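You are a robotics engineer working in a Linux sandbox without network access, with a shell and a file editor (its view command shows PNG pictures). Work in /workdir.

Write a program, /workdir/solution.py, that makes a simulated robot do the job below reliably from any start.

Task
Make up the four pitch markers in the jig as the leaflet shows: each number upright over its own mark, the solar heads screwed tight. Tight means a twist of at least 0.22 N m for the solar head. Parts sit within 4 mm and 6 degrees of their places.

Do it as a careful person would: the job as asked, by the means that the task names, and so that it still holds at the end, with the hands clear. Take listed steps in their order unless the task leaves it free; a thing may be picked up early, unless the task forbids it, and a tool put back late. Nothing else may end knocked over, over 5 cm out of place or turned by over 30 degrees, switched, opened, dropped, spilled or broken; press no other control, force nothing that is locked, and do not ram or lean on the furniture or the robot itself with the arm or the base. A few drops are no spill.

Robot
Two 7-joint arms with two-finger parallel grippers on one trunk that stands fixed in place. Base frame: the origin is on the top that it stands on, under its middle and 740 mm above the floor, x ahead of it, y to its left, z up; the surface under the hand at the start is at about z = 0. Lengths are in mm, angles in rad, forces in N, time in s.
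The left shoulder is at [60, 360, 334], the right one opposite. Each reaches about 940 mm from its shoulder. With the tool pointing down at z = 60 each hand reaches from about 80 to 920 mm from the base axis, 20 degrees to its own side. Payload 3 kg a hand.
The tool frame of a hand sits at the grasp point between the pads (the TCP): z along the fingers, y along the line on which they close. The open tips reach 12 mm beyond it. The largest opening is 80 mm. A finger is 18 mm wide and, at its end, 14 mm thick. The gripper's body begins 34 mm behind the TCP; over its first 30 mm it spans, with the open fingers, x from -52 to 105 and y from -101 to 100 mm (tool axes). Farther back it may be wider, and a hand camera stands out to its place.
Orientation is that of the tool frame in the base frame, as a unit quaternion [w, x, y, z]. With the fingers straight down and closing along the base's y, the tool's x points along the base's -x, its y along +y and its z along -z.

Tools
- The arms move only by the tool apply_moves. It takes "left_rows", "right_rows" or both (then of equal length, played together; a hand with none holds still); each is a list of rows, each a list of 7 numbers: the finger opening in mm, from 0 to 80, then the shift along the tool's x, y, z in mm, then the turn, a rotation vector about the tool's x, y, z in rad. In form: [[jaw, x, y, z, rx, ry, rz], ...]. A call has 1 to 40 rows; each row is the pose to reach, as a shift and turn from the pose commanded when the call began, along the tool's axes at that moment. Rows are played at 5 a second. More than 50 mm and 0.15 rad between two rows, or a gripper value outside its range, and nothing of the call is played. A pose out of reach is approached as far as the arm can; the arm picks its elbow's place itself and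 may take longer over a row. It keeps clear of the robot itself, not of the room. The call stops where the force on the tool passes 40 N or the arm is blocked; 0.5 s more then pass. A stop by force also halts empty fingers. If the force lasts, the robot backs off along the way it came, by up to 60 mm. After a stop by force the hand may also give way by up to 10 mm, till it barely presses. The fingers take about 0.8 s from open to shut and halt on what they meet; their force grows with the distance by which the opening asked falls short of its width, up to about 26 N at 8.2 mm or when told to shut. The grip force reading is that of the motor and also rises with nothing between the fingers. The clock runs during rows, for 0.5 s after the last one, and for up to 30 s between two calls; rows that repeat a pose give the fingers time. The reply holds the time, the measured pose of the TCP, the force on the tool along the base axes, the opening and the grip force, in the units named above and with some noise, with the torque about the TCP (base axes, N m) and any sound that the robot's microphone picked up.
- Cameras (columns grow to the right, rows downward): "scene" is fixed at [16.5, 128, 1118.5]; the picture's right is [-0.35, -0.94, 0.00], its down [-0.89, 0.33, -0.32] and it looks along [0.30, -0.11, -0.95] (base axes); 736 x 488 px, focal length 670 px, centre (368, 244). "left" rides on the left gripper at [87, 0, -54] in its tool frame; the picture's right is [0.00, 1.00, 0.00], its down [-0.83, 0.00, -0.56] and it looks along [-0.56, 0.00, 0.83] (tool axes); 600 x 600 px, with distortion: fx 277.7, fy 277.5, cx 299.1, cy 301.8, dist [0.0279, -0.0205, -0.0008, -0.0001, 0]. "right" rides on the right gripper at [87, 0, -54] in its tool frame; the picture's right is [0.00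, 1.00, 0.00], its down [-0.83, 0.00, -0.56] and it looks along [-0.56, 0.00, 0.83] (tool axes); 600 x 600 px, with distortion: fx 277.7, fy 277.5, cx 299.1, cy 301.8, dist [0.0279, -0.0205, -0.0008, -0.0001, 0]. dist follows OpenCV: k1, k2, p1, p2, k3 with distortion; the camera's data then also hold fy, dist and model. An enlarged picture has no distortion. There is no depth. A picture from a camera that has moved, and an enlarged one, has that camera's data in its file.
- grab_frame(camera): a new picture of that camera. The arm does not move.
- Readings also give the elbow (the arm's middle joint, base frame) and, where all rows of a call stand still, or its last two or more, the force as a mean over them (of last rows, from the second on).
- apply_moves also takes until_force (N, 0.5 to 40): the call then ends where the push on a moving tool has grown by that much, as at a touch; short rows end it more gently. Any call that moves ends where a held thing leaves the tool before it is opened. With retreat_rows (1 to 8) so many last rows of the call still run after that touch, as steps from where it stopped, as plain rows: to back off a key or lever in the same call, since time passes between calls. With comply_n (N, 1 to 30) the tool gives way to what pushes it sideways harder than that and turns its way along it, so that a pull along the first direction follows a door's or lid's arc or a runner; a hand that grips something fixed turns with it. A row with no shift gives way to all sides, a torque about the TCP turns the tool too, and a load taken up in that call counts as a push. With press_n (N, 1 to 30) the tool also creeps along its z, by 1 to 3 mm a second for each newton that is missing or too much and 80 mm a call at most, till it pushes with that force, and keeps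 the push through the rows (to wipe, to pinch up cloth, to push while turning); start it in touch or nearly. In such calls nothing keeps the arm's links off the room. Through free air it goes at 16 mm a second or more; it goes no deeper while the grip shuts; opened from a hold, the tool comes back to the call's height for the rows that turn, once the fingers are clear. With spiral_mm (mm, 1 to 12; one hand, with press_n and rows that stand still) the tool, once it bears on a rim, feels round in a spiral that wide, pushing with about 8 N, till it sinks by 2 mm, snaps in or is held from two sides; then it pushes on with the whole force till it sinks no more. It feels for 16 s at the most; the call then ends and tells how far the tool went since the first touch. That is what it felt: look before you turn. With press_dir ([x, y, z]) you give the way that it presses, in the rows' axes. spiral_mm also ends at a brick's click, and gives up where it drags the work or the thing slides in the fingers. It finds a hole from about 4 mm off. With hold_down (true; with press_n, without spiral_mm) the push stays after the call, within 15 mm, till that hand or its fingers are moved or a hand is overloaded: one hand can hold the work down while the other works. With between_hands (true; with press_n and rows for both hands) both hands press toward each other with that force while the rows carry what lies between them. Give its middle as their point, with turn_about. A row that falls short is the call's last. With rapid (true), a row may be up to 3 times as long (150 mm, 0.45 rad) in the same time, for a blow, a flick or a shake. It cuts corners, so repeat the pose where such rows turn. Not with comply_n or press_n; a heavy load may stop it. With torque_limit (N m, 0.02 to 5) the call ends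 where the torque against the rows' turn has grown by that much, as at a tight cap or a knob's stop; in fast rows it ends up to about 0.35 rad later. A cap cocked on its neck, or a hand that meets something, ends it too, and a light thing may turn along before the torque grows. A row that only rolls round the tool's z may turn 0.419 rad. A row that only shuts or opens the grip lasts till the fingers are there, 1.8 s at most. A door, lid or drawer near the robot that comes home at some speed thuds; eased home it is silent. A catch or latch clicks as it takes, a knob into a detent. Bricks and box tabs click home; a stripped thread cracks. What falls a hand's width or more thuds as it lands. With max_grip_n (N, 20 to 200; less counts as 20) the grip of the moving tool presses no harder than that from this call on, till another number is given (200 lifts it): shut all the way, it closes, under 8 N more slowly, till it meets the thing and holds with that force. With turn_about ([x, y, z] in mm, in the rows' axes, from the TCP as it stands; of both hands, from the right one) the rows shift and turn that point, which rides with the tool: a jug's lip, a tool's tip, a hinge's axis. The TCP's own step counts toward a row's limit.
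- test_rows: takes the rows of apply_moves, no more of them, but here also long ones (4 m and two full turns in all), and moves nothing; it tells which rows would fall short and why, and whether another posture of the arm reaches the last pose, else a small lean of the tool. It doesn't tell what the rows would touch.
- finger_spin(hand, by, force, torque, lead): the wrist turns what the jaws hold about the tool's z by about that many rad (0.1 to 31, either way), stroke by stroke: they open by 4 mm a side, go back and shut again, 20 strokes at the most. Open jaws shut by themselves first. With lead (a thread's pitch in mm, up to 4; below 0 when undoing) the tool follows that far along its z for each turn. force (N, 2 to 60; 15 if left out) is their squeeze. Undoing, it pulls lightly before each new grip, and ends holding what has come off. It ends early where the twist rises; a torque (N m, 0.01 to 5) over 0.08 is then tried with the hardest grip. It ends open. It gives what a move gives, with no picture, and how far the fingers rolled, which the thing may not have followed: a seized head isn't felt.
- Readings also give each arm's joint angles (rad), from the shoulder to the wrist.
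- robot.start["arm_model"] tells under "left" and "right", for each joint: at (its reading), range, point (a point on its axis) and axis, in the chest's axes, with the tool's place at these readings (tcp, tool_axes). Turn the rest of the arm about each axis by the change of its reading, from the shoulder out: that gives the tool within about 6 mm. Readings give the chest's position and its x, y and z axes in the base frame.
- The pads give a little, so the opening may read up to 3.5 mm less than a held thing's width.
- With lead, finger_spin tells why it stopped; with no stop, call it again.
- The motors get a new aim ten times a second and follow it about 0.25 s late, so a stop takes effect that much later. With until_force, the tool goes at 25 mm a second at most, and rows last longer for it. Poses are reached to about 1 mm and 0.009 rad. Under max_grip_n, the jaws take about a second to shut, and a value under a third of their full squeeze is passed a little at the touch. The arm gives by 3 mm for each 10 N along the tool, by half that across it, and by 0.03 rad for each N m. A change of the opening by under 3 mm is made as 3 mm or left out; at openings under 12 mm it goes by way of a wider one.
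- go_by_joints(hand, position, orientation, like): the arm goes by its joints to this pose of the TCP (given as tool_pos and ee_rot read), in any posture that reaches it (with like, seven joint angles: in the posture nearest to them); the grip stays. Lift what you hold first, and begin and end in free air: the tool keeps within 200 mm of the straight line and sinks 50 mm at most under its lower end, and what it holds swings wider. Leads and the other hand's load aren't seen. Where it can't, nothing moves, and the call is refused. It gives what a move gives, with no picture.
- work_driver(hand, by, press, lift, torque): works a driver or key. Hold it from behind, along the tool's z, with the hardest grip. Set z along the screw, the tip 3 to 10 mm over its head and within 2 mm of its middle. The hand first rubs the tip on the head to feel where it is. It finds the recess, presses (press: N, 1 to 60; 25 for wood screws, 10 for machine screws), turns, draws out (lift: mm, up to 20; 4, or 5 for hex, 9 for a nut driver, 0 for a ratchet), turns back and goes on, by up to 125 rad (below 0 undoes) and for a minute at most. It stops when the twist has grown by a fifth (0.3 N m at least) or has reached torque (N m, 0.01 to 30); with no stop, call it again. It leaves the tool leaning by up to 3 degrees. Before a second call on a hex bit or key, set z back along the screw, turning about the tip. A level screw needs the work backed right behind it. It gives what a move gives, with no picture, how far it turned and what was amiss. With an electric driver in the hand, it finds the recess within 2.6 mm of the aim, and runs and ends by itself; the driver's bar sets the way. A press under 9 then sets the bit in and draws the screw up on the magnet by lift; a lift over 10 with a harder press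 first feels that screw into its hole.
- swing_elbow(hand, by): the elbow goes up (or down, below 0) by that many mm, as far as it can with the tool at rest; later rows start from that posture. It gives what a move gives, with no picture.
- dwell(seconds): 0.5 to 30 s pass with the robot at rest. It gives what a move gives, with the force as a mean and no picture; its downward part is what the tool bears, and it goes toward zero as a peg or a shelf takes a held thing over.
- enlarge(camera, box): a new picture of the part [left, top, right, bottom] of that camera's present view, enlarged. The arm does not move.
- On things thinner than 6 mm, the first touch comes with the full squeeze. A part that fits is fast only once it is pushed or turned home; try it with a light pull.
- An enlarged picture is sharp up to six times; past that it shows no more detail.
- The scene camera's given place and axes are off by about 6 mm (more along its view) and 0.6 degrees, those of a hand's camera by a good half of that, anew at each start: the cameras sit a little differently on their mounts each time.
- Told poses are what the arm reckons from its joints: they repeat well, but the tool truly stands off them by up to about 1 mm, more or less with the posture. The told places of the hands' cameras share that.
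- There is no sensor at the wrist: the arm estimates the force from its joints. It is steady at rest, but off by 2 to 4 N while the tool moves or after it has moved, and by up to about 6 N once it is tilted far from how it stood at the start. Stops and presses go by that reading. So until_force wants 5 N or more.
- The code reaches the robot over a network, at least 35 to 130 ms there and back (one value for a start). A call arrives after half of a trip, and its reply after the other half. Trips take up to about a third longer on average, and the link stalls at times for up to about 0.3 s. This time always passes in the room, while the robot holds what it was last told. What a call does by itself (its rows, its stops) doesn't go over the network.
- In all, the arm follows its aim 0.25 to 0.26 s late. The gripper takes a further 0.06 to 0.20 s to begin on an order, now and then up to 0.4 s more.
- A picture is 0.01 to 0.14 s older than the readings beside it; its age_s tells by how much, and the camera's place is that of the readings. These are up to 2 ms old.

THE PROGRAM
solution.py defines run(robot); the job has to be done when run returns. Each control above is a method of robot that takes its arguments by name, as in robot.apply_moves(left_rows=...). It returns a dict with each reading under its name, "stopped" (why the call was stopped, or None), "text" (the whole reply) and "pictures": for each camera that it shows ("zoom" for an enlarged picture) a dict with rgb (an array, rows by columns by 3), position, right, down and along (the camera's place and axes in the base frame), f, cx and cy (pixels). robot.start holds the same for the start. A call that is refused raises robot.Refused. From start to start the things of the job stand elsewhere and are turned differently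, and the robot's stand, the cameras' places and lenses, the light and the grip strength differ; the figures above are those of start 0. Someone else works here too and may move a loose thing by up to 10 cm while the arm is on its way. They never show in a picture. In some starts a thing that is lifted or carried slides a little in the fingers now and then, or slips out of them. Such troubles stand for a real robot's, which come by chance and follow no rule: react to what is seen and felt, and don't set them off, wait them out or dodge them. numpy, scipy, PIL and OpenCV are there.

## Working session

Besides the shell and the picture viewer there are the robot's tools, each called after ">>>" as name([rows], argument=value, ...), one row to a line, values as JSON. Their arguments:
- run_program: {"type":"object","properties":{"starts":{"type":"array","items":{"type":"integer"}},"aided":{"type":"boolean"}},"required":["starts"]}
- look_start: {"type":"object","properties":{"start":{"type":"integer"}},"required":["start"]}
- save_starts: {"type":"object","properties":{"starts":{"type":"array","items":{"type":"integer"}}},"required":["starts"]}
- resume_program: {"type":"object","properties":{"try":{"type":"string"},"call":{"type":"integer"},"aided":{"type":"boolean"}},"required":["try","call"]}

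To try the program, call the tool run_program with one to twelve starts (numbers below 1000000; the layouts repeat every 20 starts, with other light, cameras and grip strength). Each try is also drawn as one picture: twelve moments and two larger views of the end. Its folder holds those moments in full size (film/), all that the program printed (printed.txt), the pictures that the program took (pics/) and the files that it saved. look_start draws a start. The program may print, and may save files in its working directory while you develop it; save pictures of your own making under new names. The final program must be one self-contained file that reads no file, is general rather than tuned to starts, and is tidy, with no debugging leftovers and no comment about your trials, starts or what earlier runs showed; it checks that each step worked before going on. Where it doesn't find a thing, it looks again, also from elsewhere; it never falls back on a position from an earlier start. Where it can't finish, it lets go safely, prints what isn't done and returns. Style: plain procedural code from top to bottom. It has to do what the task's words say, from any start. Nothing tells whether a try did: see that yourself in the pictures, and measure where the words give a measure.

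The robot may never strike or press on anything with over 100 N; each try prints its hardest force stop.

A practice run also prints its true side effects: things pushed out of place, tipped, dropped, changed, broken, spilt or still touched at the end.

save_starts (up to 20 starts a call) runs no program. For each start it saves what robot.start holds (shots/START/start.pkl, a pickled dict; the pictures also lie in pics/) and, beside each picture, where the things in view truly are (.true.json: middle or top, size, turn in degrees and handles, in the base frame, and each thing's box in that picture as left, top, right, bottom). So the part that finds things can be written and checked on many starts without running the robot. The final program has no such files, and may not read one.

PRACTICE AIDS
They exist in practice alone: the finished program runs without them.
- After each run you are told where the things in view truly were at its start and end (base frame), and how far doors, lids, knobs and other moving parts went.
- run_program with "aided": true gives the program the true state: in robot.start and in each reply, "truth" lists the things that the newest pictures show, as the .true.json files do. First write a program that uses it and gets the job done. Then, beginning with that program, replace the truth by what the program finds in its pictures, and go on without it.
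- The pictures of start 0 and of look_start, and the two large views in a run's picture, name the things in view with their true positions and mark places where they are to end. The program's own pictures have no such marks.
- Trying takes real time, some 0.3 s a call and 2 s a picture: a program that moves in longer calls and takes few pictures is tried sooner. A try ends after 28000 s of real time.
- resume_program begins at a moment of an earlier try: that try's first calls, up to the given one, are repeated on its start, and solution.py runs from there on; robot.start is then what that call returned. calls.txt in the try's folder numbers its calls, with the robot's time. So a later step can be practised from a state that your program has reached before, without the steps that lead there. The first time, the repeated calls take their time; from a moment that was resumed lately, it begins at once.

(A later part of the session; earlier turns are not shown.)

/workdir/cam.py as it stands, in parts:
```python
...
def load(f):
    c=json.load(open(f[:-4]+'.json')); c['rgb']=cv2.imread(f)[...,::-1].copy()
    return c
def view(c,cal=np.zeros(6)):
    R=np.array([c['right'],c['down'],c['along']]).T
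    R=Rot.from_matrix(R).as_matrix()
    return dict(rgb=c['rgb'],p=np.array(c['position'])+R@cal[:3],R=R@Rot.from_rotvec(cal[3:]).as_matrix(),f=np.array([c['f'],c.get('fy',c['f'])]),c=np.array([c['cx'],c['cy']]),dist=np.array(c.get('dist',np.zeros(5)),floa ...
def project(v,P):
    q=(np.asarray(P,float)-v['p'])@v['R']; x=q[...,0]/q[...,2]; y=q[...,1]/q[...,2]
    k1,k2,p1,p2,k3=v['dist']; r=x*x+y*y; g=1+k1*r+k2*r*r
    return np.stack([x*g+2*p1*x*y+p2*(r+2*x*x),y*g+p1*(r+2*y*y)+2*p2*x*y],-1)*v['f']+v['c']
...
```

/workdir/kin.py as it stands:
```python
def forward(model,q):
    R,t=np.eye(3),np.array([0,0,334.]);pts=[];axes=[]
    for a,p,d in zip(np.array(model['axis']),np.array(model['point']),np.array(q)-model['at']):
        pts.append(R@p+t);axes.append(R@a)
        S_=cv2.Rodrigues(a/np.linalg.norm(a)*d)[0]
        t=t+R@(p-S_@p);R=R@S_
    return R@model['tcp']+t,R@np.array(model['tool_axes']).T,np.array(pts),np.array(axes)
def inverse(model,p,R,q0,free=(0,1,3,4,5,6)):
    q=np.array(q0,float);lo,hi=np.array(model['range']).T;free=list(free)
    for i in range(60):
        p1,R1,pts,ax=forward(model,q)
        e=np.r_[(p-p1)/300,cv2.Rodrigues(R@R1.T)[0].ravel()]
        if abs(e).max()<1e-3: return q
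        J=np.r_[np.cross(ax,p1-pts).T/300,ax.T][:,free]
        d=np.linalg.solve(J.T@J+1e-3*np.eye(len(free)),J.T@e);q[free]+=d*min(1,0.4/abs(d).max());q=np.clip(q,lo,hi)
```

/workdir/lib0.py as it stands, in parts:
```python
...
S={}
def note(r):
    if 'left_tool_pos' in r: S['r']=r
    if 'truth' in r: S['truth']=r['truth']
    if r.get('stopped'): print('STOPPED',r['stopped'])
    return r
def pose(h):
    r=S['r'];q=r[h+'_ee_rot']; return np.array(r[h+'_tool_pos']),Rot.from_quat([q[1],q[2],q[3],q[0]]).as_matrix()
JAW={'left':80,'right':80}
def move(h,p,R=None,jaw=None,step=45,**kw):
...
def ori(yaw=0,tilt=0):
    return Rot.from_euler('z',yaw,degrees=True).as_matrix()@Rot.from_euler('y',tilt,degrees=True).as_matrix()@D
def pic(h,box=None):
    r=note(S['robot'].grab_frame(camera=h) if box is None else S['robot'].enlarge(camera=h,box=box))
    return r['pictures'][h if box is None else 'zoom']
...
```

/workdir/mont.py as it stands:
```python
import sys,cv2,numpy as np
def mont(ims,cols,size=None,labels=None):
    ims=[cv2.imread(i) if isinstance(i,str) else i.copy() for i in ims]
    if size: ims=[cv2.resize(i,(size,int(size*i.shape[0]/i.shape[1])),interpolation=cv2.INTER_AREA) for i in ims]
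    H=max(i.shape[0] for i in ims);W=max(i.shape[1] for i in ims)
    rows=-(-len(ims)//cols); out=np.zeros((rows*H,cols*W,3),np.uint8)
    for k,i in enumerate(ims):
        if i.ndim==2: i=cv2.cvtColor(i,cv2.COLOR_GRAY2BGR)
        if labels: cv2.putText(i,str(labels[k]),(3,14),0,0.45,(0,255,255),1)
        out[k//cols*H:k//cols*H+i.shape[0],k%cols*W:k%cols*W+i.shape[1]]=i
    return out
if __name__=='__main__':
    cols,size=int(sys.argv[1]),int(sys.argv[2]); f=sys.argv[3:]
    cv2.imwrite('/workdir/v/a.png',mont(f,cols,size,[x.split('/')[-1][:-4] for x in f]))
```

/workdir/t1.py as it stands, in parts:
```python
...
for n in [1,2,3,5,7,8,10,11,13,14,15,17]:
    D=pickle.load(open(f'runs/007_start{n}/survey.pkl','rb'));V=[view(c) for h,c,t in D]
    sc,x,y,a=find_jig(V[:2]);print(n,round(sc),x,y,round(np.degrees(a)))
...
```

View /workdir/v/a.png

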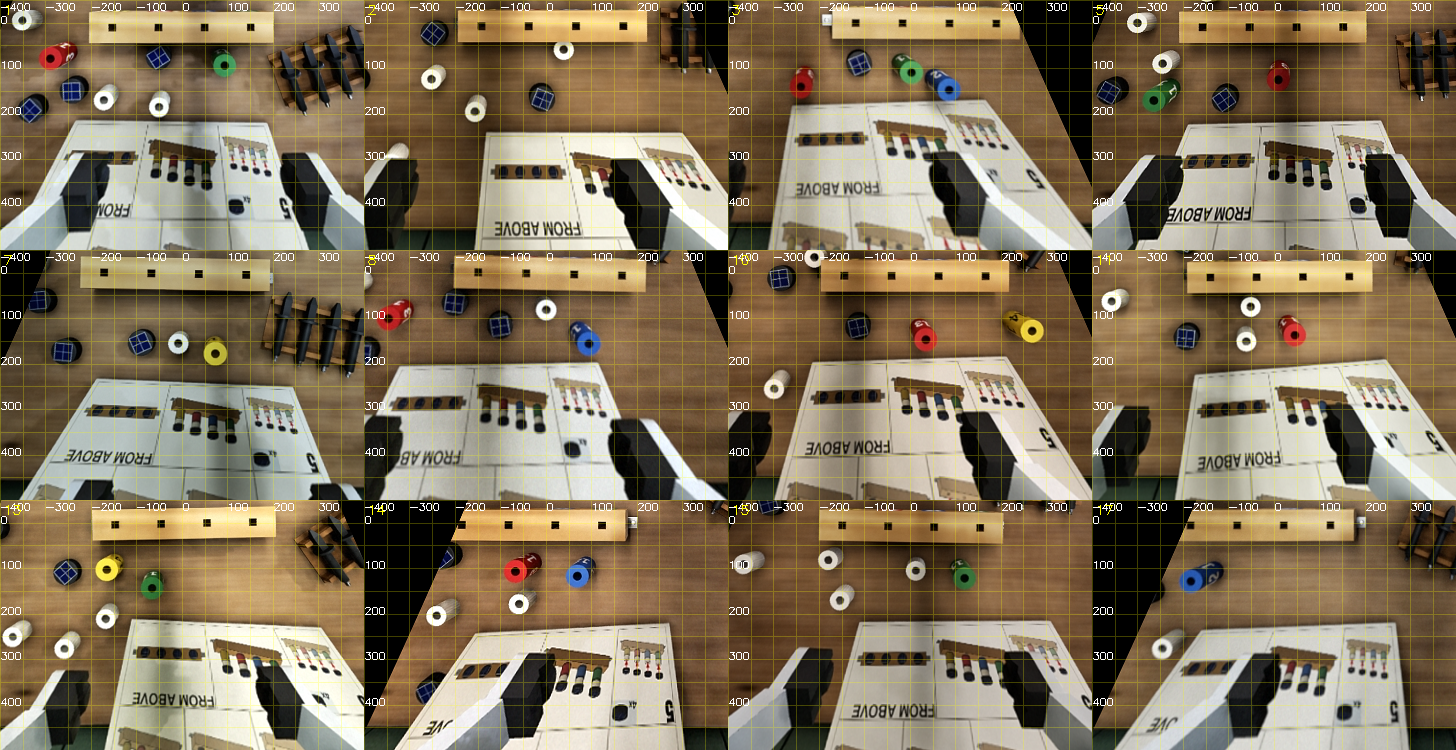

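```bash
cd /workdir
cat > t2.py <<'E'
from cam import *
from mont import mont
import pickle,glob
plot=np.full((700,1500,3),255,np.uint8)
col={'green':(0,160,0),'blue':(255,0,0),'red':(0,0,255),'yellow':(0,200,200),'marker lens':(200,0,200),'solar':(0,0,0),'marker stake':(130,130,130),'wood':(40,90,150)}
ims=[]
def put(px,c):
    for p in px:
        cv2.circle(plot,(int(400+200*(p[0]-p[1])),int(400-200*(p[2]-p[1]))),1,c,-1)
        cv2.circle(plot,(int(1200+130*(p[2]-p[0])),int(250-200*p.max())),1,c,-1)
for n in [1,2,3,5,7,8,10,11,13,14,15,17]:
    D=pickle.load(open(f'runs/007_start{n}/survey.pkl','rb'))
    for k,(h,c,T) in enumerate(D):
        v=view(c);L=np.log(cv2.GaussianBlur(v['rgb'],(0,0),0.7).astype(float)+12)
        r,g,b=L.transpose(2,0,1);m=(r-g>0.08)&(r-g<0.6)&(g-b>0.1)&(g-b<0.8);w=np.median(L[m],0);L=L-w
        if k<2: print(n,k,(np.exp(w)-12).round(),end=' ')
        put(L[m][::500],col['wood'])
        for t in T:
            key=[x for x in col if t['name'].startswith(x)]
            if not key: continue
            a=np.linspace(0,6.28,8,endpoint=False);rad={'solar':24,'marker stake':2}.get(key[0],15)
            u=project(v,np.c_[t['centre'][0]+rad*np.cos(a),t['centre'][1]+rad*np.sin(a),a*0+(t['foot_top_z'][1] if rad>2 else 30)]).round().astype(int)
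            if (u>5).all() and (u<[595,385]).all() and np.linalg.norm(t['centre'][:2]-v['p'][:2])<420: put(L[u[:,1],u[:,0]],col[key[0]])
        if n in(2,5,15,17) and k==1: ims.append(v['rgb'][...,::-1])
for a in np.arange(-2,2.1,.5):
    cv2.putText(plot,str(a),(int(400+200*a),690),0,.4,0);cv2.putText(plot,str(a),(0,int(400-200*a)),0,.4,0);cv2.putText(plot,str(a),(int(1200+130*a),690),0,.4,0);cv2.putText(plot,str(a),(850,int(250-200*a)),0,.4,0)
cv2.imwrite('v/a.png',np.vstack([plot,mont(ims,4,375)]))
E
python3 t2.py
```

```text
1 0 [142. 118.  96.] 1 1 [116.  95.  72.] 2 0 [128.  95.  63.] 2 1 [124.  95.  64.] 3 0 [133. 100.  68.] 3 1 [141. 111.  81.] 5 0 [111.  82.  54.] 5 1 [95. 71. 48.] 7 0 [130. 101.  73.] 7 1 [91. 76. 52.] 8 0 [121.  91.  63.] 8 1 [107.  83.  61.] 10 0 [124.  94.  64.] 10 1 [114.  84.  56.] 11 0 [145. 116.  83.] 11 1 [143. 112.  80.] 13 0 [142. 111.  77.] 13 1 [157. 125.  87.] 14 0 [156. 125.  95.] 14 1 [152. 112.  77.] 15 0 [28. 18. 10.] 15 1 [117.  84.  54.] 17 0 [130. 107.  81.] 17 1 [160. 128.  92.] 
```

View /workdir/v/a.png

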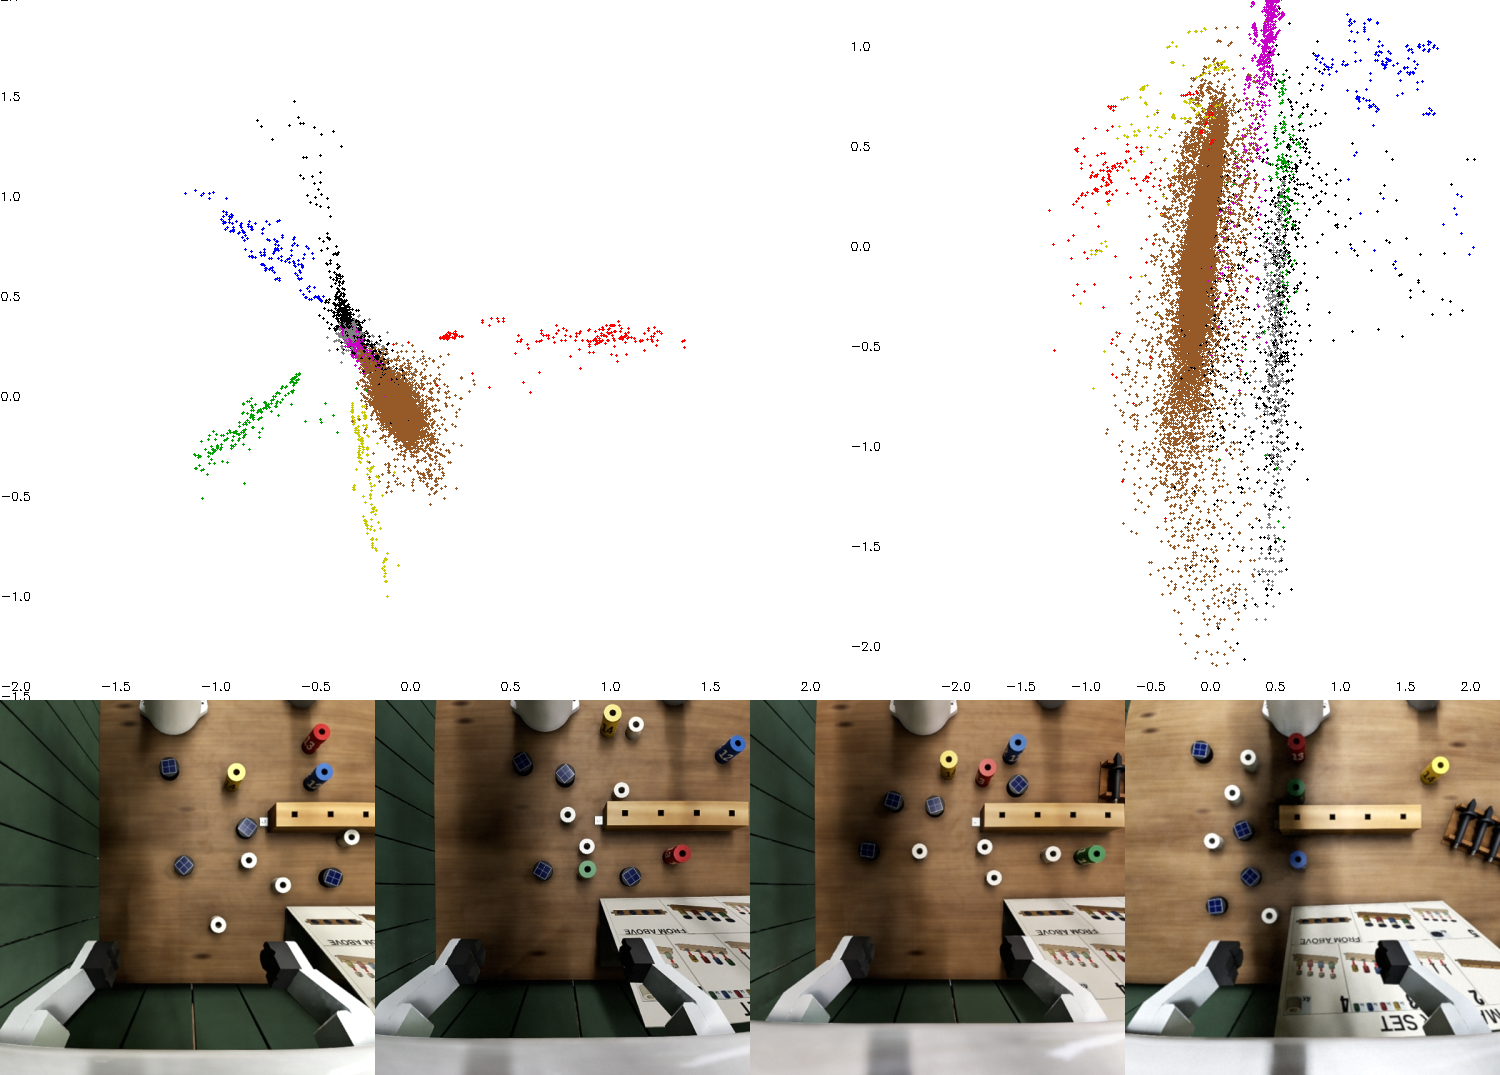

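```bash
cd /workdir
python3 - <<'E'
from cam import *
import re
L=open('runs/003_start0/printed.txt').read().split('\n')[1:14]
for l,n in zip(L,(3,6,8,11,13,15,18,21,29,32,34,37,41)):
    p,q=[eval(x) for x in re.findall(r'\[.*?\]',l)[:2]];R=Rot.from_quat([*q[1:],q[0]]).as_matrix()
    c=json.load(open(f'runs/003_start0/pics/{n:03d}_{"right" if n<25 else "left"}.json'));print((R.T@(np.array(c['position'])-p)).round(1),end=' ')
E
sed -n '28,80p' runs/005_start0/calls.txt | tr '\n' ';'
```

```text
[ 86.8   0.6 -53.2] [ 86.6   0.8 -53.3] [ 86.5   0.9 -53.2] [ 86.5   0.9 -53.1] [ 86.5   1.  -53.5] [ 86.6   0.8 -53.2] [ 86.7   0.7 -53.2] [ 86.5   0.6 -53.6] [ 87.6  -0.5 -53.7] [ 87.6  -0.6 -53.8] [ 87.9  -0.2 -53.8] [ 87.2  -0.3 -53.7] [ 87.5  -0.5 -53.5] 28 40.3 s apply_moves;29 41.4 s apply_moves;30 43.1 s apply_moves;31 43.2 s enlarge;32 45.1 s apply_moves;33 46.8 s go_by_joints;34 47.9 s apply_moves;35 48.9 s apply_moves;36 49.0 s enlarge;37 53.3 s apply_moves;38 53.4 s enlarge;39 54.7 s apply_moves;40 55.9 s apply_moves;41 56.0 s grab_frame;42 57.3 s apply_moves;43 58.3 s apply_moves;44 63.7 s go_by_joints;45 63.9 s grab_frame;46 65.5 s apply_moves;47 65.6 s grab_frame;48 67.1 s apply_moves;49 68.1 s apply_moves;50 70.1 s apply_moves;51 70.2 s enlarge;52 72.0 s apply_moves;53 77.5 s go_by_joints;54 78.7 s apply_moves;55 79.8 s apply_moves;56 79.9 s enlarge;57 82.9 s apply_moves;58 83.0 s enlarge;59 84.3 s apply_moves;60 85.5 s apply_moves;61 85.6 s grab_frame;62 86.9 s apply_moves;63 87.9 s apply_moves;64 89.5 s go_by_joints;65 89.6 s grab_frame;66 91.2 s apply_moves;67 91.4 s grab_frame;68 92.9 s apply_moves;69 93.9 s apply_moves;70 95.7 s apply_moves;71 95.8 s enlarge;72 97.7 s apply_moves;73 100.0 s go_by_joints;74 102.0 s apply_moves;75 103.1 s apply_moves;76 103.2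 s enlarge;77 104.5 s apply_moves;78 104.6 s enlarge;79 166.6 s finger_spin;80 166.7 s enlarge;
```

```bash
cd /workdir; cat lib0.py kin.py > solution.py; cat >> solution.py <<'E'
def tr(name,near):
    t=[t for t in S['truth'] if name in t['name']]
    t=min(t,key=lambda t:np.linalg.norm(np.array(t['centre'])-near));return t['centre'],t['yaw'],t['tilt']
def run(robot):
    S['robot']=robot; note(robot.start); JAW['right']=0
    pic('right');R=ori(0);hole=np.array([374.3,25.7,0])
    head=pose('right')[0][2]<180
    z0,z1,name=(166,140,'head') if head else (198,165,'blue')
    for off in ([0,0],[1.5,0],[0,1.5],[2.5,0],[0,-2.5],[-3.5,0],[0,3.5],[5,0]):
        move('right',hole+[*off,z0],R);move('right',hole+[*off,z0],R);a=tr(name,[374,25,142])
        r=move('right',hole+[*off,z1],R,step=3,until_force=8)
        print(off,a,r['right_tool_pos'],r['right_wrist_force'],tr(name,[374,25,142]),tr('stake',[374,25,70]))
        move('right',[*pose('right')[0][:2],z0],R,step=8)
    if head:
        move('right',hole+[0,0,250],R)
        move('right',[374,-50,300],ori(90,-80)); move('left',[374,150,350],ori(-90,-50),jaw=80);pic('left',[200,130,400,330]);print(tr(name,[374,25,300]))
E
sed -i "s/print('STOPPED',r\['stopped'\])/print('STOP',end=' ')/" solution.py
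```

```text
(no output)
```

>>> resume_program(try="005_start0", call=35, aided=true)

```text
start 0: the program ran to its end; ended at 102 s after 33 calls; force stops 0; side effects: wm number1 is still touched; picture: runs/008_start0/film.png
truly, at the start (base frame, mm): marker stake middle [377.0, 381.0, 28.0], turned -53.0 degrees; green number sleeve middle [532.0, 0.0, 25.0], turned 60.0 degrees; marker lens middle [323.0, -391.0, 14.0], turned -91.0 degrees; marker stake middle [407.0, 341.0, 28.0], turned -53.0 degrees; blue number sleeve middle [293.0, -103.0, 25.0], turned -79.0 degrees; marker lens middle [468.0, -73.0, 14.0], turned 126.0 degrees; marker stake middle [437.0, 301.0, 28.0], turned -53.0 degrees; red number sleeve middle [322.0, -519.0, 25.0], turned 80.0 degrees; marker lens middle [229.0, -315.0, 14.0], turned -81.0 degrees; marker stake middle [468.0, 261.0, 28.0], turned -53.0 degrees; yellow number sleeve middle [155.0, 221.0, 25.0], turned -131.0 degrees; marker lens middle [573.0, -239.0, 14.0], turned 72.0 degrees; solar head middle [276.0, -199.0, 9.0], turned 90.0 degrees; solar head middle [452.0, -211.0, 9.0], turned -128.0 degrees; solar head middle [428.0, -326.0, 9.0], turned 99.0 degrees; solar head middle [514.0, -392.0, 9.0], turned 24.0 degrees
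truly, at the end (base frame, mm): marker stake middle [377.0, 381.0, 28.0], turned -53.0 degrees; green number sleeve middle [532.0, 0.0, 25.0], turned 60.0 degrees; marker lens middle [323.0, -391.0, 14.0], turned -91.0 degrees; marker stake middle [407.0, 341.0, 28.0], turned -53.0 degrees; blue number sleeve middle [380.0, 25.0, 176.0], turned -78.0 degrees; marker lens middle [468.0, -73.0, 14.0], turned 126.0 degrees; marker stake middle [374.0, 25.0, 73.0], turned 90.0 degrees; red number sleeve middle [322.0, -519.0, 25.0], turned 80.0 degrees; marker lens middle [229.0, -315.0, 14.0], turned -81.0 degrees; marker stake middle [468.0, 261.0, 28.0], turned -53.0 degrees; yellow number sleeve middle [155.0, 221.0, 25.0], turned -131.0 degrees; marker lens middle [573.0, -239.0, 14.0], turned 72.0 degrees; solar head middle [276.0, -199.0, 9.0], turned 90.0 degrees; solar head middle [452.0, -211.0, 9.0], turned -128.0 degrees; solar head middle [428.0, -326.0, 9.0], turned 99.0 degrees; solar head middle [514.0, -392.0, 9.0], turned 24.0 degrees
[0, 0] ([374.0, 25.0, 177.0], -79.0, 0) [374.4, 25.9, 165.1] [0.0, 0.4, -0.7] ([375.0, 25.0, 144.0], -79.0, 0) ([374.0, 25.0, 73.0], 91.0, 0)
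[1.5, 0] ([376.0, 25.0, 176.0], -79.0, 0) [375.9, 25.8, 164.8] [-0.1, 0.2, -0.9] ([376.0, 25.0, 143.0], -79.0, 0) ([375.0, 25.0, 73.0], 91.0, 1)
[0, 1.5] ([375.0, 27.0, 177.0], -79.0, 0) [374.3, 26.8, 164.7] [0.5, -0.2, -0.3] ([375.0, 26.0, 143.0], -79.0, 0) ([375.0, 25.0, 73.0], 90.0, 1)
STOP [2.5, 0] ([378.0, 25.0, 177.0], -79.0, 0) [377.6, 25.6, 178.5] [0.5, -0.6, 0.9] ([378.0, 25.0, 157.0], -79.0, 0) ([374.0, 25.0, 73.0], 90.0, 0)
[0, -2.5] ([375.0, 23.0, 176.0], -79.0, 0) [374.6, 23.3, 164.5] [0.2, -0.5, -0.4] ([375.0, 23.0, 143.0], -79.0, 0) ([375.0, 24.0, 73.0], 90.0, 1)
[-3.5, 0] ([371.0, 25.0, 177.0], -79.0, 0) [370.8, 25.3, 165.2] [0.9, 0.0, -1.0] ([371.0, 25.0, 144.0], -78.0, 0) ([373.0, 25.0, 73.0], 90.0, 1)
STOP [0, 3.5] ([375.0, 29.0, 177.0], -79.0, 0) [374.7, 29.7, 178.2] [-0.5, -0.7, 0.5] ([375.0, 29.0, 157.0], -78.0, 0) ([374.0, 25.0, 73.0], 90.0, 0)
STOP [5, 0] ([380.0, 25.0, 176.0], -79.0, 1) [379.3, 26.2, 178.4] [0.5, 0.0, -0.6] ([380.0, 26.0, 157.0], -79.0, 0) ([375.0, 25.0, 73.0], 90.0, 0)
```

>>> resume_program(try="005_start0", call=75, aided=true)

```text
start 0: the program ran to its end; ended at 156 s after 37 calls; force stops 0; side effects: wm head1 is still touched; picture: runs/009_start0/film.png
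truly, at the start (base frame, mm): marker stake middle [377.0, 381.0, 28.0], turned -53.0 degrees; green number sleeve middle [532.0, 0.0, 25.0], turned 60.0 degrees; marker lens middle [323.0, -391.0, 14.0], turned -91.0 degrees; marker stake middle [407.0, 341.0, 28.0], turned -53.0 degrees; blue number sleeve middle [293.0, -103.0, 25.0], turned -79.0 degrees; marker lens middle [468.0, -73.0, 14.0], turned 126.0 degrees; marker stake middle [437.0, 301.0, 28.0], turned -53.0 degrees; red number sleeve middle [322.0, -519.0, 25.0], turned 80.0 degrees; marker lens middle [229.0, -315.0, 14.0], turned -81.0 degrees; marker stake middle [468.0, 261.0, 28.0], turned -53.0 degrees; yellow number sleeve middle [155.0, 221.0, 25.0], turned -131.0 degrees; marker lens middle [573.0, -239.0, 14.0], turned 72.0 degrees; solar head middle [276.0, -199.0, 9.0], turned 90.0 degrees; solar head middle [452.0, -211.0, 9.0], turned -128.0 degrees; solar head middle [428.0, -326.0, 9.0], turned 99.0 degrees; solar head middle [514.0, -392.0, 9.0], turned 24.0 degrees
truly, at the end (base frame, mm): marker stake middle [377.0, 381.0, 28.0], turned -53.0 degrees; green number sleeve middle [532.0, 0.0, 25.0], turned 60.0 degrees; marker lens middle [323.0, -391.0, 14.0], turned -91.0 degrees; marker stake middle [407.0, 341.0, 28.0], turned -53.0 degrees; blue number sleeve middle [373.0, 18.0, 284.0], turned 1.0 degrees; marker lens middle [373.0, -20.0, 293.0], turned 8.0 degrees; marker stake middle [374.0, 25.0, 284.0], turned 179.0 degrees; red number sleeve middle [322.0, -519.0, 25.0], turned 80.0 degrees; marker lens middle [229.0, -315.0, 14.0], turned -81.0 degrees; marker stake middle [468.0, 261.0, 28.0], turned -53.0 degrees; yellow number sleeve middle [155.0, 221.0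, 25.0], turned -131.0 degrees; marker lens middle [573.0, -239.0, 14.0], turned 72.0 degrees; solar head middle [276.0, -199.0, 9.0], turned 90.0 degrees; solar head middle [373.0, -46.0, 299.0], turned -10.0 degrees; solar head middle [428.0, -326.0, 9.0], turned 99.0 degrees; solar head middle [514.0, -392.0, 9.0], turned 24.0 degrees
STOP [0, 0] ([374.0, 24.0, 162.0], -128.0, 0) [374.3, 25.8, 150.1] [-1.1, 0.2, 1.1] ([374.0, 25.0, 146.0], -128.0, 0) ([374.0, 25.0, 73.0], 90.0, 0)
STOP [1.5, 0] ([376.0, 25.0, 162.0], -128.0, 1) [376.0, 25.6, 150.6] [0.5, -0.7, 0.8] ([376.0, 25.0, 146.0], -128.0, 1) ([375.0, 25.0, 73.0], 90.0, 1)
STOP [0, 1.5] ([374.0, 27.0, 161.0], -128.0, 1) [374.3, 27.5, 150.6] [0.5, -1.5, -0.4] ([374.0, 27.0, 146.0], -127.0, 1) ([374.0, 26.0, 73.0], 90.0, 1)
STOP [2.5, 0] ([377.0, 26.0, 162.0], -128.0, 1) [376.3, 26.1, 150.7] [-0.2, 0.3, 0.4] ([376.0, 26.0, 146.0], -128.0, 1) ([375.0, 26.0, 73.0], 90.0, 1)
STOP [0, -2.5] ([375.0, 24.0, 162.0], -127.0, 1) [374.4, 24.0, 150.7] [0.3, 0.3, -0.3] ([374.0, 23.0, 146.0], -127.0, 1) ([374.0, 24.0, 73.0], 90.0, 1)
STOP [-3.5, 0] ([371.0, 25.0, 161.0], -127.0, 1) [371.5, 25.6, 150.5] [0.7, -0.3, 0.2] ([372.0, 25.0, 146.0], -127.0, 1) ([373.0, 25.0, 73.0], 90.0, 1)
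STOP [0, 3.5] ([375.0, 28.0, 161.0], -127.0, 1) [375.3, 28.7, 150.8] [0.4, -1.1, -0.8] ([375.0, 28.0, 146.0], -127.0, 2) ([374.0, 26.0, 74.0], 90.0, 2)
STOP [5, 0] ([380.0, 26.0, 162.0], -127.0, 3) [378.7, 25.7, 152.0] [-2.0, 3.2, -2.6] ([379.0, 25.0, 147.0], -127.0, 2) ([376.0, 25.0, 75.0], 90.0, 2)
([373.0, -46.0, 299.0], -10.0, 78)
```

```bash
cd /workdir; python3 mont.py 4 370 $(ls $(ls -d runs/* | tail -1)/pics/*zoom.png | tail -1) $(ls runs/005_start0/pics/*zoom.png | sed -n '5p;7p;8p')
```

```text
(no output)
```

View /workdir/v/a.png

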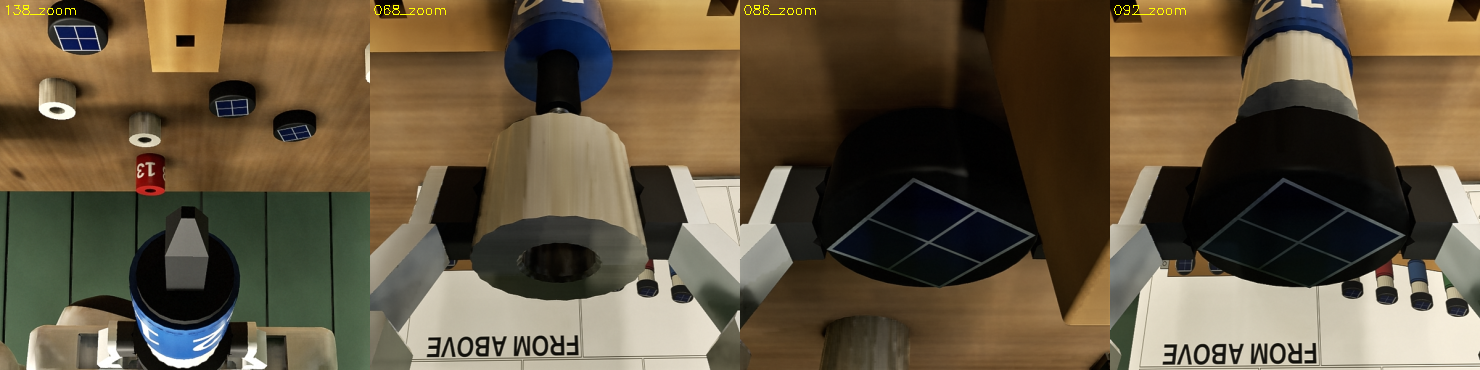

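```bash
cd /workdir
mkdir -p src; cat > src/1_base.py <<'E'
"""Makes up four pitch markers in their jig: stakes, number sleeves, lenses, solar heads.

Lengths are in mm. A pose is a 4 x 4 matrix in the base frame. A part's z axis is its axis of
symmetry and points up once the part is in its marker.
"""
from itertools import permutations, product
from types import SimpleNamespace as Record

import cv2
import numpy as np
from scipy.ndimage import gaussian_filter1d
from scipy.optimize import least_squares
from scipy.spatial.transform import Rotation

HANDS = ("left", "right")
SIDE = {"left": 1, "right": -1}
OTHER = {"left": "right", "right": "left"}
X, Y, Z = np.eye(3)

NUMBER = {"green": "11", "blue": "12", "red": "13", "yellow": "14"}
RADIUS = {"stake": 8, "lens": 19.8, "head": 27, **dict.fromkeys(NUMBER, 21.8)}
HALF = {"stake": 71, "lens": 14, "head": 9, **dict.fromkeys(NUMBER, 25)}
SEAT = {"stake": 23, "lens": 69, "head": 92, **dict.fromkeys(NUMBER, 30)}  # middle over the jig's top
BORE = 9
PANEL = 18
HOLES = (135, 45, -45, -135)
JIG_TOP = 50
CRADLE_HEIGHT = 28

world = Record()


# ---------------------------------------------------------------- geometry

def spin(axis, degrees):
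    return cv2.Rodrigues(np.radians(degrees) * np.asarray(axis, float))[0]


def make_pose(position=(0, 0, 0), axes=np.eye(3)):
    pose = np.eye(4)
    pose[:3, :3], pose[:3, 3] = axes, position
    return pose


def tool_pose(position, yaw=0, tilt=0):
    """Fingers down, then tilted so that the camera's side rises, then turned about the vertical."""
    return make_pose(position, spin(Z, yaw) @ spin(Y, 180 + tilt))


def shifted(pose, shift):
    return make_pose(pose[:3, 3] + shift, pose[:3, :3])


def nudged(pose, twist, frame):
    """The pose after a shift and a turn along and about the axes of another frame."""
    return frame @ make_pose(twist[:3], cv2.Rodrigues(twist[3:])[0]) @ np.linalg.inv(frame) @ pose


def to_base(pose, points):
    return np.asarray(points) @ pose[:3, :3].T + pose[:3, 3]


def to_local(pose, points):
    return (np.asarray(points) - pose[:3, 3]) @ pose[:3, :3]


def length(vectors):
    return np.linalg.norm(vectors, axis=-1)


def heading(vector):
    return np.degrees(np.arctan2(vector[1], vector[0]))


def wrapped(degrees, period=360):
    return (degrees + period / 2) % period - period / 2


def corners(*ranges):
    return np.array(list(product(*ranges)), float)


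E
cat > src/2_pictures.py <<'E'
# ---------------------------------------------------------------- pictures

def make_view(picture, hand, tool, opening):
    """A picture with its camera's calibrated pose, and a mask of what the gripper leaves free."""
    axes = Rotation.from_matrix(np.transpose([picture[k] for k in ("right", "down", "along")]))
    told = make_pose(picture["position"], axes.as_matrix())
    rgb = cv2.GaussianBlur(np.asarray(picture["rgb"], np.float32), (0, 0), 0.8)
    view = Record(hand=hand, rgb=rgb, log=np.log(rgb + 12), told=told,
                  pose=nudged(told, world.mount[hand], told),
                  focal=np.array([picture["f"], picture.get("fy", picture["f"])]),
                  middle=np.array([picture["cx"], picture["cy"]]),
                  dist=picture.get("dist", np.zeros(5)), free=np.ones(rgb.shape[:2], np.float32))
    boxes = [corners((-20, 20), (-100, 100), (-50, -32))]
    for side in (-1, 1):
        pad = corners((-10, 10), side * (opening / 2 + np.array([-1, 15])), (-9, 13))
        root = corners((-12, 12), side * (opening / 2 + np.array([7, 28])), (-38, -22))
        boxes.append(np.vstack([pad, root]))
    for box in boxes:
        rays = to_local(view.pose, to_base(tool, box))
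        pixels = rays[:, :2] / rays[:, 2:] * view.focal + view.middle
        cv2.fillConvexPoly(view.free, cv2.convexHull(pixels.astype(np.int32)), 0)
    return view


def project(view, points, pose=None):
    """Pixels of points in the base frame; far outside the picture for those behind the camera."""
    rays = to_local(view.pose if pose is None else pose, points)
    depth = np.maximum(rays[..., 2], 1)
    x, y = rays[..., 0] / depth, rays[..., 1] / depth
    k1, k2, p1, p2, k3 = view.dist
    r = np.minimum(x * x + y * y, 2.6)
    gain = 1 + r * (k1 + r * (k2 + r * k3)) + np.clip(2 * (p1 * y + p2 * x), -0.05, 0.05)
    return np.stack([x * gain + p2 * r, y * gain + p1 * r], -1) * view.focal + view.middle


def sample(image, pixels):
    """The image's values at a two-dimensional array of pixels; zero outside it."""
    return cv2.remap(image, np.clip(pixels, -99, 9999).astype(np.float32), None, cv2.INTER_LINEAR)


def pixels_per_mm(view, point):
    return view.focal[0] / max(to_local(view.pose, point)[2], 30)


def table_grid(height):
    """Points 2 mm apart on a level plane over the whole table, indexed by x, then y."""
    x, y = np.meshgrid(np.arange(-100, 860, 2.0), np.arange(-900, 900, 2.0), indexing="ij")
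    return np.stack([x, y, np.full_like(x, height)], -1)


def ramp(values, zero, one):
    return np.clip((values - zero) / (one - zero), 0, 1).astype(np.float32)


def colour_cast(view):
    """The log colour of a grey thing in this camera, judged from the wooden table."""
    red, blue = view.log[..., 0] - view.log[..., 1], view.log[..., 2] - view.log[..., 1]
    wood = (red > 0.08) & (red < 0.6) & (blue < -0.1) & (blue > -0.8) & (view.free > 0)
    return np.array([np.median(red[wood]) - 0.28, 0, np.median(blue[wood]) + 0.28], np.float32)


def likeness(view):
    """For each name of a part, and for paper, how well each pixel's colour suits it, from 0 to 1."""
    if not hasattr(view, "likeness"):
        log = view.log - world.cast[view.hand]
        red, blue = log[..., 0] - log[..., 1], log[..., 2] - log[..., 1]
        hue, strength = np.degrees(np.arctan2(blue, red)), np.hypot(red, blue)

        def tinted(middle, width, least):
            return ramp(abs(wrapped(hue - middle)), width + 8, width) * ramp(strength, least, least + 0.12)

        wood = tinted(-48, 18, 0.22) * view.free
        level = log[..., 1]
        usual = (level * wood).sum() / (wood.sum() + 1)
        size = (int(view.focal[0] / 5),) * 2
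        over_wood = level - (cv2.blur(level * wood, size) + 0.01 * usual) / (cv2.blur(wood, size) + 0.01)
        grey = ramp(strength, 0.36, 0.22)
        black = np.maximum(grey, ramp(view.rgb.max(2), 16, 8)) * ramp(over_wood, 0.9, 0.4)
        view.likeness = {
            "green": tinted(-145, 25, 0.15), "blue": tinted(138, 18, 0.15), "red": tinted(2, 17, 0.25),
            "yellow": tinted(-88, 14, 0.2), "lens": grey * ramp(over_wood, -0.5, 0), "stake": black,
            "head": np.maximum(black, tinted(112, 25, 0.1)), "panel": tinted(108, 25, 0.2), "grey": grey,
            "paper": grey * ramp(level - usual, -0.4, 0)}
    return view.likeness


def edge_normals(view, points, along, inward):
    """Pixels of edge points, their unit normals toward the inner side, and their lengths in pixels."""
    pixels = project(view, points)
    step = project(view, points + along) - pixels
    normals = step[:, ::-1] * (-1, 1) / (length(step)[:, None] + 1e-9)
    normals *= np.sign(((project(view, points + inward) - pixels) * normals).sum(1))[:, None]
    return pixels, normals, length(step)


def find_edges(view, pixels, normals, reach, rising):
    """Offsets along the normals to the clearest edges, and a trust in each.

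    Where rising is set, only an edge that is brighter on the inner side counts.
    """
    offsets = np.arange(-reach - 2, reach + 2.01, 0.25)
    lines = pixels[:, None] + offsets[:, None] * normals[:, None]
    slope = 4 * gaussian_filter1d(np.sqrt(sample(view.rgb, lines) + 12), 3, axis=1, order=1)
    slope = np.where(np.reshape(rising, (-1, 1)), slope.sum(2) / 1.7, length(slope))
    best = (slope * (1 - 0.6 * (offsets / (reach + 2)) ** 2)).argmax(1)
    trust = ramp(slope[np.arange(len(best)), best], 0.08, 0.4) * (sample(view.free, lines).min(1) > 0.99)
    return offsets[best], trust


E
cat > src/3_parts.py <<'E'
# ---------------------------------------------------------------- seeing the parts

def edge_rows(points, along, inward, weight=1, rising=0):
    rows = np.zeros((len(points), 11))
    rows[:, :3], rows[:, 3:6], rows[:, 6:9], rows[:, 9], rows[:, 10] = points, along, inward, weight, rising
    return rows


def line_edges(start, end, inward, weight=1, rising=0):
    count = int(length(end - start) / 3) + 1
    step = (end - start) / count
    return edge_rows(start + (np.arange(count)[:, None] + 0.5) * step, step, inward, weight, rising)


def cylinder_edges(eye, radius, low, high, bore=0):
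    """The edges of a cylinder about the z axis that show from the eye."""
    angles = np.linspace(0, 2 * np.pi, 48, endpoint=False)
    out = np.stack([np.cos(angles), np.sin(angles), 0 * angles], 1)
    along = np.cross(Z, out) * angles[1]
    facing = out @ eye > radius
    rows = []
    for z, sign in ((low, -1), (high, 1)):
        if (eye[2] - z) * sign > 0:
            rows.append(edge_rows(out * radius + z * Z, along * radius, -out, np.where(facing, 0.2, 1)))
            if bore and abs(eye[2] - z) > 0.3 * length(eye):
                rows.append(edge_rows(out[::2] * bore + z * Z, along[::2] * 2 * bore, out[::2], 1, 1))
        else:
            rows.append(edge_rows(out * radius + z * Z, along * radius, -sign * Z)[facing])
    if length(eye[:2]) > 1.05 * radius:
        for sign in (-1, 1):
            side = spin(Z, heading(eye) + sign * np.degrees(np.arccos(radius / length(eye[:2]))))[:, 0]
            rows.append(line_edges(side * radius + low * Z, side * radius + high * Z, -side))
    return np.vstack(rows)


def stake_edges(eye):
    """Post, stud, collar and the square, pointed spike."""
    across = np.cross(Z, eye) / length(eye[:2])
    post, stud, collar = (cylinder_edges(eye, *size) for size in ((8, -12, 59), (4, 62, 71), (19, -23, -18)))
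    stud[:, 9] *= 0.3
    rows = [post[(post[:, 2] > -12) & (abs(post[:, :3] @ across) > 4.5)], stud[stud[:, 2] > 62],
            collar[abs(collar[:, :3] @ across) > 11]]
    square = corners((-1, 1), (-1, 1), (0,))
    order = np.argsort(square @ across / (length(eye[:2]) - 7 * square[:, :2] @ eye[:2] / length(eye[:2])))
    for corner, inward in ((square[order[0]], across), (square[order[-1]], -across)):
        rows.append(line_edges(7 * corner - 29 * Z, 7 * corner - 55.5 * Z, inward))
        rows.append(line_edges(7 * corner - 55.5 * Z, 2 * corner - 71 * Z, inward))
    rows.append(line_edges(-2 * across - 71 * Z, 2 * across - 71 * Z, Z))
    return np.vstack(rows)


def panel_edges():
    """The outer edge of the white frame round a head's solar panel."""
    sides = [spin(Z, angle).T for angle in (0, 90, 180, 270)]
    return np.vstack([line_edges(PANEL * (x - 0.9 * y) + 9 * Z, PANEL * (x + 0.9 * y) + 9 * Z, -x, 1, 1)
                      for x, y, _ in sides])


def outline(view, name, pose, panel=False):
    """The edges that a part in this pose shows: their rows, pixels, normals and weights, and the share in sight."""
    eye = to_local(pose, view.pose[:3, 3])
    if name == "stake":
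        rows = stake_edges(eye)
    else:
        rows = cylinder_edges(eye, RADIUS[name], -HALF[name], HALF[name], 0 if name == "head" else BORE)
    if panel:
        rows = np.vstack([rows, panel_edges()])
    points, axes = to_base(pose, rows[:, :3]), pose[:3, :3].T
    pixels, normals, spans = edge_normals(view, points, rows[:, 3:6] @ axes, rows[:, 6:9] @ axes)
    weights = spans * rows[:, 9] / (spans @ rows[:, 9] + 1e-9)
    weights *= (sample(view.free, pixels[None])[0] > 0.99) & ~behind_jig(view.pose[:3, 3], points)
    return rows, pixels, normals, weights


def behind_jig(eye, points):
    rays = (eye - points) / length(eye - points)[:, None]
    steps = to_local(world.jig, points + np.arange(4, 90, 4)[:, None, None] * rays)
    return (abs(steps + 25 * Z) < (30, 180, 24)).all(2).any(0)


def search_pose(view, name, poses, reach, colour=None):
    """Slides each pose's outline over the picture, by up to reach; the best score and its pose."""
    like = likeness(view)[colour or name]
    best = (0, poses[0])
    for pose in poses:
        rows, pixels, normals, weights = outline(view, name, pose)
        steps = np.arange(-(reach // 2), reach // 2 + 1) * 2
        shifts = corners(steps, steps, (0,))
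        moves = (project(view, pose[:3, 3] + shifts) - project(view, pose[:3, 3]))[:, None]
        depth = normals * max(1.7, 2.2 * pixels_per_mm(view, pose[:3, 3]))
        inner, outer = pixels + depth + moves, pixels - depth + moves
        step = sample(view.log, inner) - sample(view.log, outer)
        bright = step.mean(2)
        contrast = np.where(rows[:, 10], 2 * bright, np.hypot(bright, 2 * length(step - bright[..., None])))
        scores = (sample(like, inner) * np.tanh(2.5 * np.maximum(contrast - 0.05, 0))) @ weights
        scores /= max(weights.sum(), 0.75)
        if scores.max() > best[0]:
            best = (scores.max(), shifted(pose, shifts[scores.argmax()]))
    return best


def refine_pose(views, name, pose, play, frame=None, reach=3, panel=False):
    """Fits a part's edges to the pictures. play bounds the shifts and turns along the frame's axes."""
    frame = make_pose(pose[:3, 3]) if frame is None else frame
    play = np.maximum(play, 1e-6)
    twist = np.zeros(6)
    for span in (reach, reach, reach / 2 + 0.5, 1.5, 1):
        now = nudged(pose, twist, frame)
        varied = [nudged(pose, twist + step, frame) for step in 1e-4 * np.eye(6)]
        slopes, misses, trusts = [], [], []
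        for view in views:
            scale = pixels_per_mm(view, now[:3, 3])
            rows, pixels, normals, weights = outline(view, name, now, panel)
            offsets, trust = find_edges(view, pixels, normals, span * scale, rows[:, 10])
            moved = np.array([project(view, to_base(other, rows[:, :3])) - pixels for other in varied])
            slopes.append((moved * normals).sum(2).T / 1e-4 / scale)
            misses.append(offsets / scale)
            trusts.append(100 * trust * weights * min(scale, 2))
        slopes, misses, trusts = np.vstack(slopes), np.concatenate(misses), np.concatenate(trusts)
        step = np.zeros(6)
        for _ in range(5):
            weighted = slopes.T * trusts / (1 + ((misses - slopes @ step) / (span / 2.5)) ** 2)
            step = np.linalg.solve(weighted @ slopes + np.diag(play ** -2.0), weighted @ misses - twist / play ** 2)
        twist += step
    return nudged(pose, twist, frame)


def resting_poses(name, eye, spot, floor):
    """The ways in which a part may rest, with its middle on the line from the eye to the spot."""
    def at(height, axes):
        return make_pose(eye + (spot - eye) * (floor + height - eye[2]) / (spot[2] - eye[2]), axes)

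    lying = [at(RADIUS[name], spin(Z, angle) @ spin(Y, 90)) for angle in range(0, 180, 12)]
    return [at(HALF[name], np.eye(3))], lying


def peaks(response, least, apart, count):
    found = np.argwhere((response >= cv2.dilate(response, np.ones((apart, apart)))) & (response > least))
    return sorted(map(tuple, found), key=lambda index: -response[index])[:count]


def find_round_parts(view, name):
    grid = table_grid(1.3 * HALF[name])[::2, ::2]
    like = sample(likeness(view)[name] * view.free, project(view, grid))
    response = cv2.GaussianBlur(like, (0, 0), 3.5) - cv2.GaussianBlur(like, (0, 0), 9)
    parts = []
    for index in peaks(response * on_table(grid), 0.12, 7, 12):
        standing, lying = resting_poses(name, view.pose[:3, 3], grid[index], 0)
        score, pose = search_pose(view, name, standing, 18)
        if score < 0.8:
            other, laid = search_pose(view, name, lying, 14)
            if other > max(score + 0.05, 0.6):
                score, pose = other, laid
        if score > 0.4:
            pose = refine_pose([view], name, pose, (9, 9, 0, 0, 0, 0.2))
            parts.append(Record(name=name, pose=pose, score=search_pose(view, name, [pose], 0)[0]))
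    return parts


def find_stakes(view):
    grid = table_grid(CRADLE_HEIGHT)[::2, ::2]
    like = sample(likeness(view)["stake"] * view.free, project(view, grid))
    offsets = corners(range(-76, 77, 4), range(-76, 77, 4), (0,)).reshape(39, 39, 3)
    angles = range(0, 180, 6)
    responses = []
    for angle in angles:
        along, across, _ = abs(offsets @ spin(Z, angle)).transpose(2, 0, 1)
        bar, beside = ramp(across, 9, 5) * (along < 66), ramp(abs(across - 20), 8, 4) * (along < 66)
        responses.append(cv2.filter2D(like, -1, bar / bar.sum() - beside / beside.sum()))
    parts = []
    for index in peaks(np.max(responses, 0) * on_table(grid), 0.35, 9, 10):
        angle = angles[np.argmax([response[index] for response in responses])]
        poses = [make_pose(grid[index], spin(Z, angle + turn + end) @ spin(Y, 90))
                 for turn in (-3, 0, 3) for end in (0, 180)]
        score, pose = search_pose(view, "stake", poses, 18)
        if score > 0.4:
            pose = refine_pose([view], "stake", pose, (9, 9, 0, 0, 0, 0.2))
            parts.append(Record(name="stake", pose=pose, score=search_pose(view, "stake", [pose], 0)[0]))
    return parts


def find_parts(view):
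    """The loose parts that a picture shows."""
    found = [part for name in HALF for part in (find_stakes(view) if name == "stake" else find_round_parts(view, name))]
    parts = []
    for part in sorted(found, key=lambda part: -part.score):
        if part.score > 0.4 and all(length((part.pose - other.pose)[:2, 3]) > 30 for other in parts):
            parts.append(part)
    return parts


def on_table(points):
    x, y, _ = np.moveaxis(to_local(world.jig, points), -1, 0)
    return (x < 460) & (abs(y) < 660)


E
cat > t3.py <<'E'
import pickle,time,sys
exec(''.join(open(f'src/{f}.py').read() for f in ('1_base','2_pictures','3_parts')))
from mont import mont
JIG={1:(374,-20),2:(374,80),3:(374,180),5:(374,-20),7:(274,-70),8:(374,80),10:(374,80),11:(374,80),13:(324,30),14:(374,-220),15:(374,-20),17:(374,-220)}
def nm(t): return t['name'].split()[0] if 'sleeve' in t['name'] else t['name'].split()[-1]
def crop(v,p,name,pose,txt):
    im=(255*(v.rgb[...,::-1]/255)**0.7).astype(np.uint8);u=project(v,p);r=int(pixels_per_mm(v,p)*(90 if name=='stake' else 50));k=75/r
    im=cv2.warpAffine(im,np.array([[k,0,75-k*u[0]],[0,k,75-k*u[1]]]),(150,150))
    if pose is not None:
        _,px,_,w=outline(v,name,pose)
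        for q in px[w>0]: cv2.circle(im,tuple(((q-u)*k+75).round().astype(int)),0,(0,255,0))
    cv2.putText(im,txt,(1,10),0,0.36,(0,255,255));return im
if __name__=='__main__':
  bad=[];sc={}
  for n in JIG:
    D=pickle.load(open(f'runs/007_start{n}/survey.pkl','rb'));world.jig=make_pose((*JIG[n],50));world.mount={h:np.zeros(6) for h in HANDS};world.cast={}
    for k,(h,c,T) in enumerate(D):
        cam=make_pose(c['position'],np.transpose([c[x] for x in('right','down','along')]));tool=cam@np.linalg.inv(make_pose((87,0,-54),np.transpose([[0,1,0],[-.827,0,-.562],[-.562,0,.827]])))
        v=make_view(c,h,tool,80)
        if k<2: world.cast[h]=colour_cast(v)
        if n<6 and k: print(n,k,colour_cast(v).round(2))
        t0=time.time();P=find_parts(v);dt=time.time()-t0
        for p in P:
            m=[t for t in T if nm(t)==p.name and length(t['centre']-p.pose[:3,3])<17]
            ok=m and (p.name=='stake' and p.pose[0,2]>0 or p.pose[2,2]>0.9)
            sc.setdefault((p.name,bool(ok)),[]).append(p.score)
            if (not ok and p.score>0.5) or (ok and p.score<0.55): bad.append(crop(v,p.pose[:3,3],p.name,p.pose,f'{n}/{k} {"low" if ok else "FP"} {p.name} {p.score:.2f}'))
        for t in T:
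            if nm(t) in HALF and not any(p.name==nm(t) and length(t['centre']-p.pose[:3,3])<17 for p in P):
                u=project(v,np.array(t['centre']))
                if (u>45).all() and (u<[555,370]).all(): bad.append(crop(v,np.array(t['centre']),nm(t),None,f'{n}/{k} miss {nm(t)}'))
  print(dt,len(bad))
  for k in sorted(sc): print(k,len(sc[k]),np.percentile(sc[k],[0,5,50,95,100]).round(2))
  cv2.imwrite('v/a.png',mont(bad[:60],10))
E
python3 t3.py
```

```text
1 1 [-0.11  0.    0.05]
1 2 [-0.12  0.    0.06]
1 3 [-0.11  0.    0.04]
2 1 [-0.04  0.   -0.07]
2 2 [-0.03  0.   -0.1 ]
2 3 [-0.03  0.   -0.11]
3 1 [-0.07  0.   -0.02]
3 2 [-0.04  0.   -0.05]
3 3 [-0.05  0.   -0.04]
5 1 [-0.02  0.   -0.05]
5 2 [-0.02  0.   -0.05]
5 3 [-0.02  0.   -0.09]
1.5352838039398193 178
('blue', True) 3 [0.49 0.51 0.65 0.79 0.81]
('green', True) 28 [0.45 0.5  0.66 0.81 0.9 ]
('head', False) 113 [0.4  0.41 0.52 0.85 0.94]
('head', True) 113 [0.42 0.6  0.83 0.95 0.98]
('lens', False) 36 [0.4  0.41 0.6  0.88 0.92]
('lens', True) 138 [0.47 0.65 0.85 0.98 0.99]
('red', True) 33 [0.68 0.68 0.84 0.93 0.96]
('stake', False) 83 [0.4  0.41 0.47 0.62 0.79]
('stake', True) 86 [0.56 0.64 0.78 0.89 0.93]
('yellow', True) 30 [0.49 0.6  0.75 0.96 0.97]
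```

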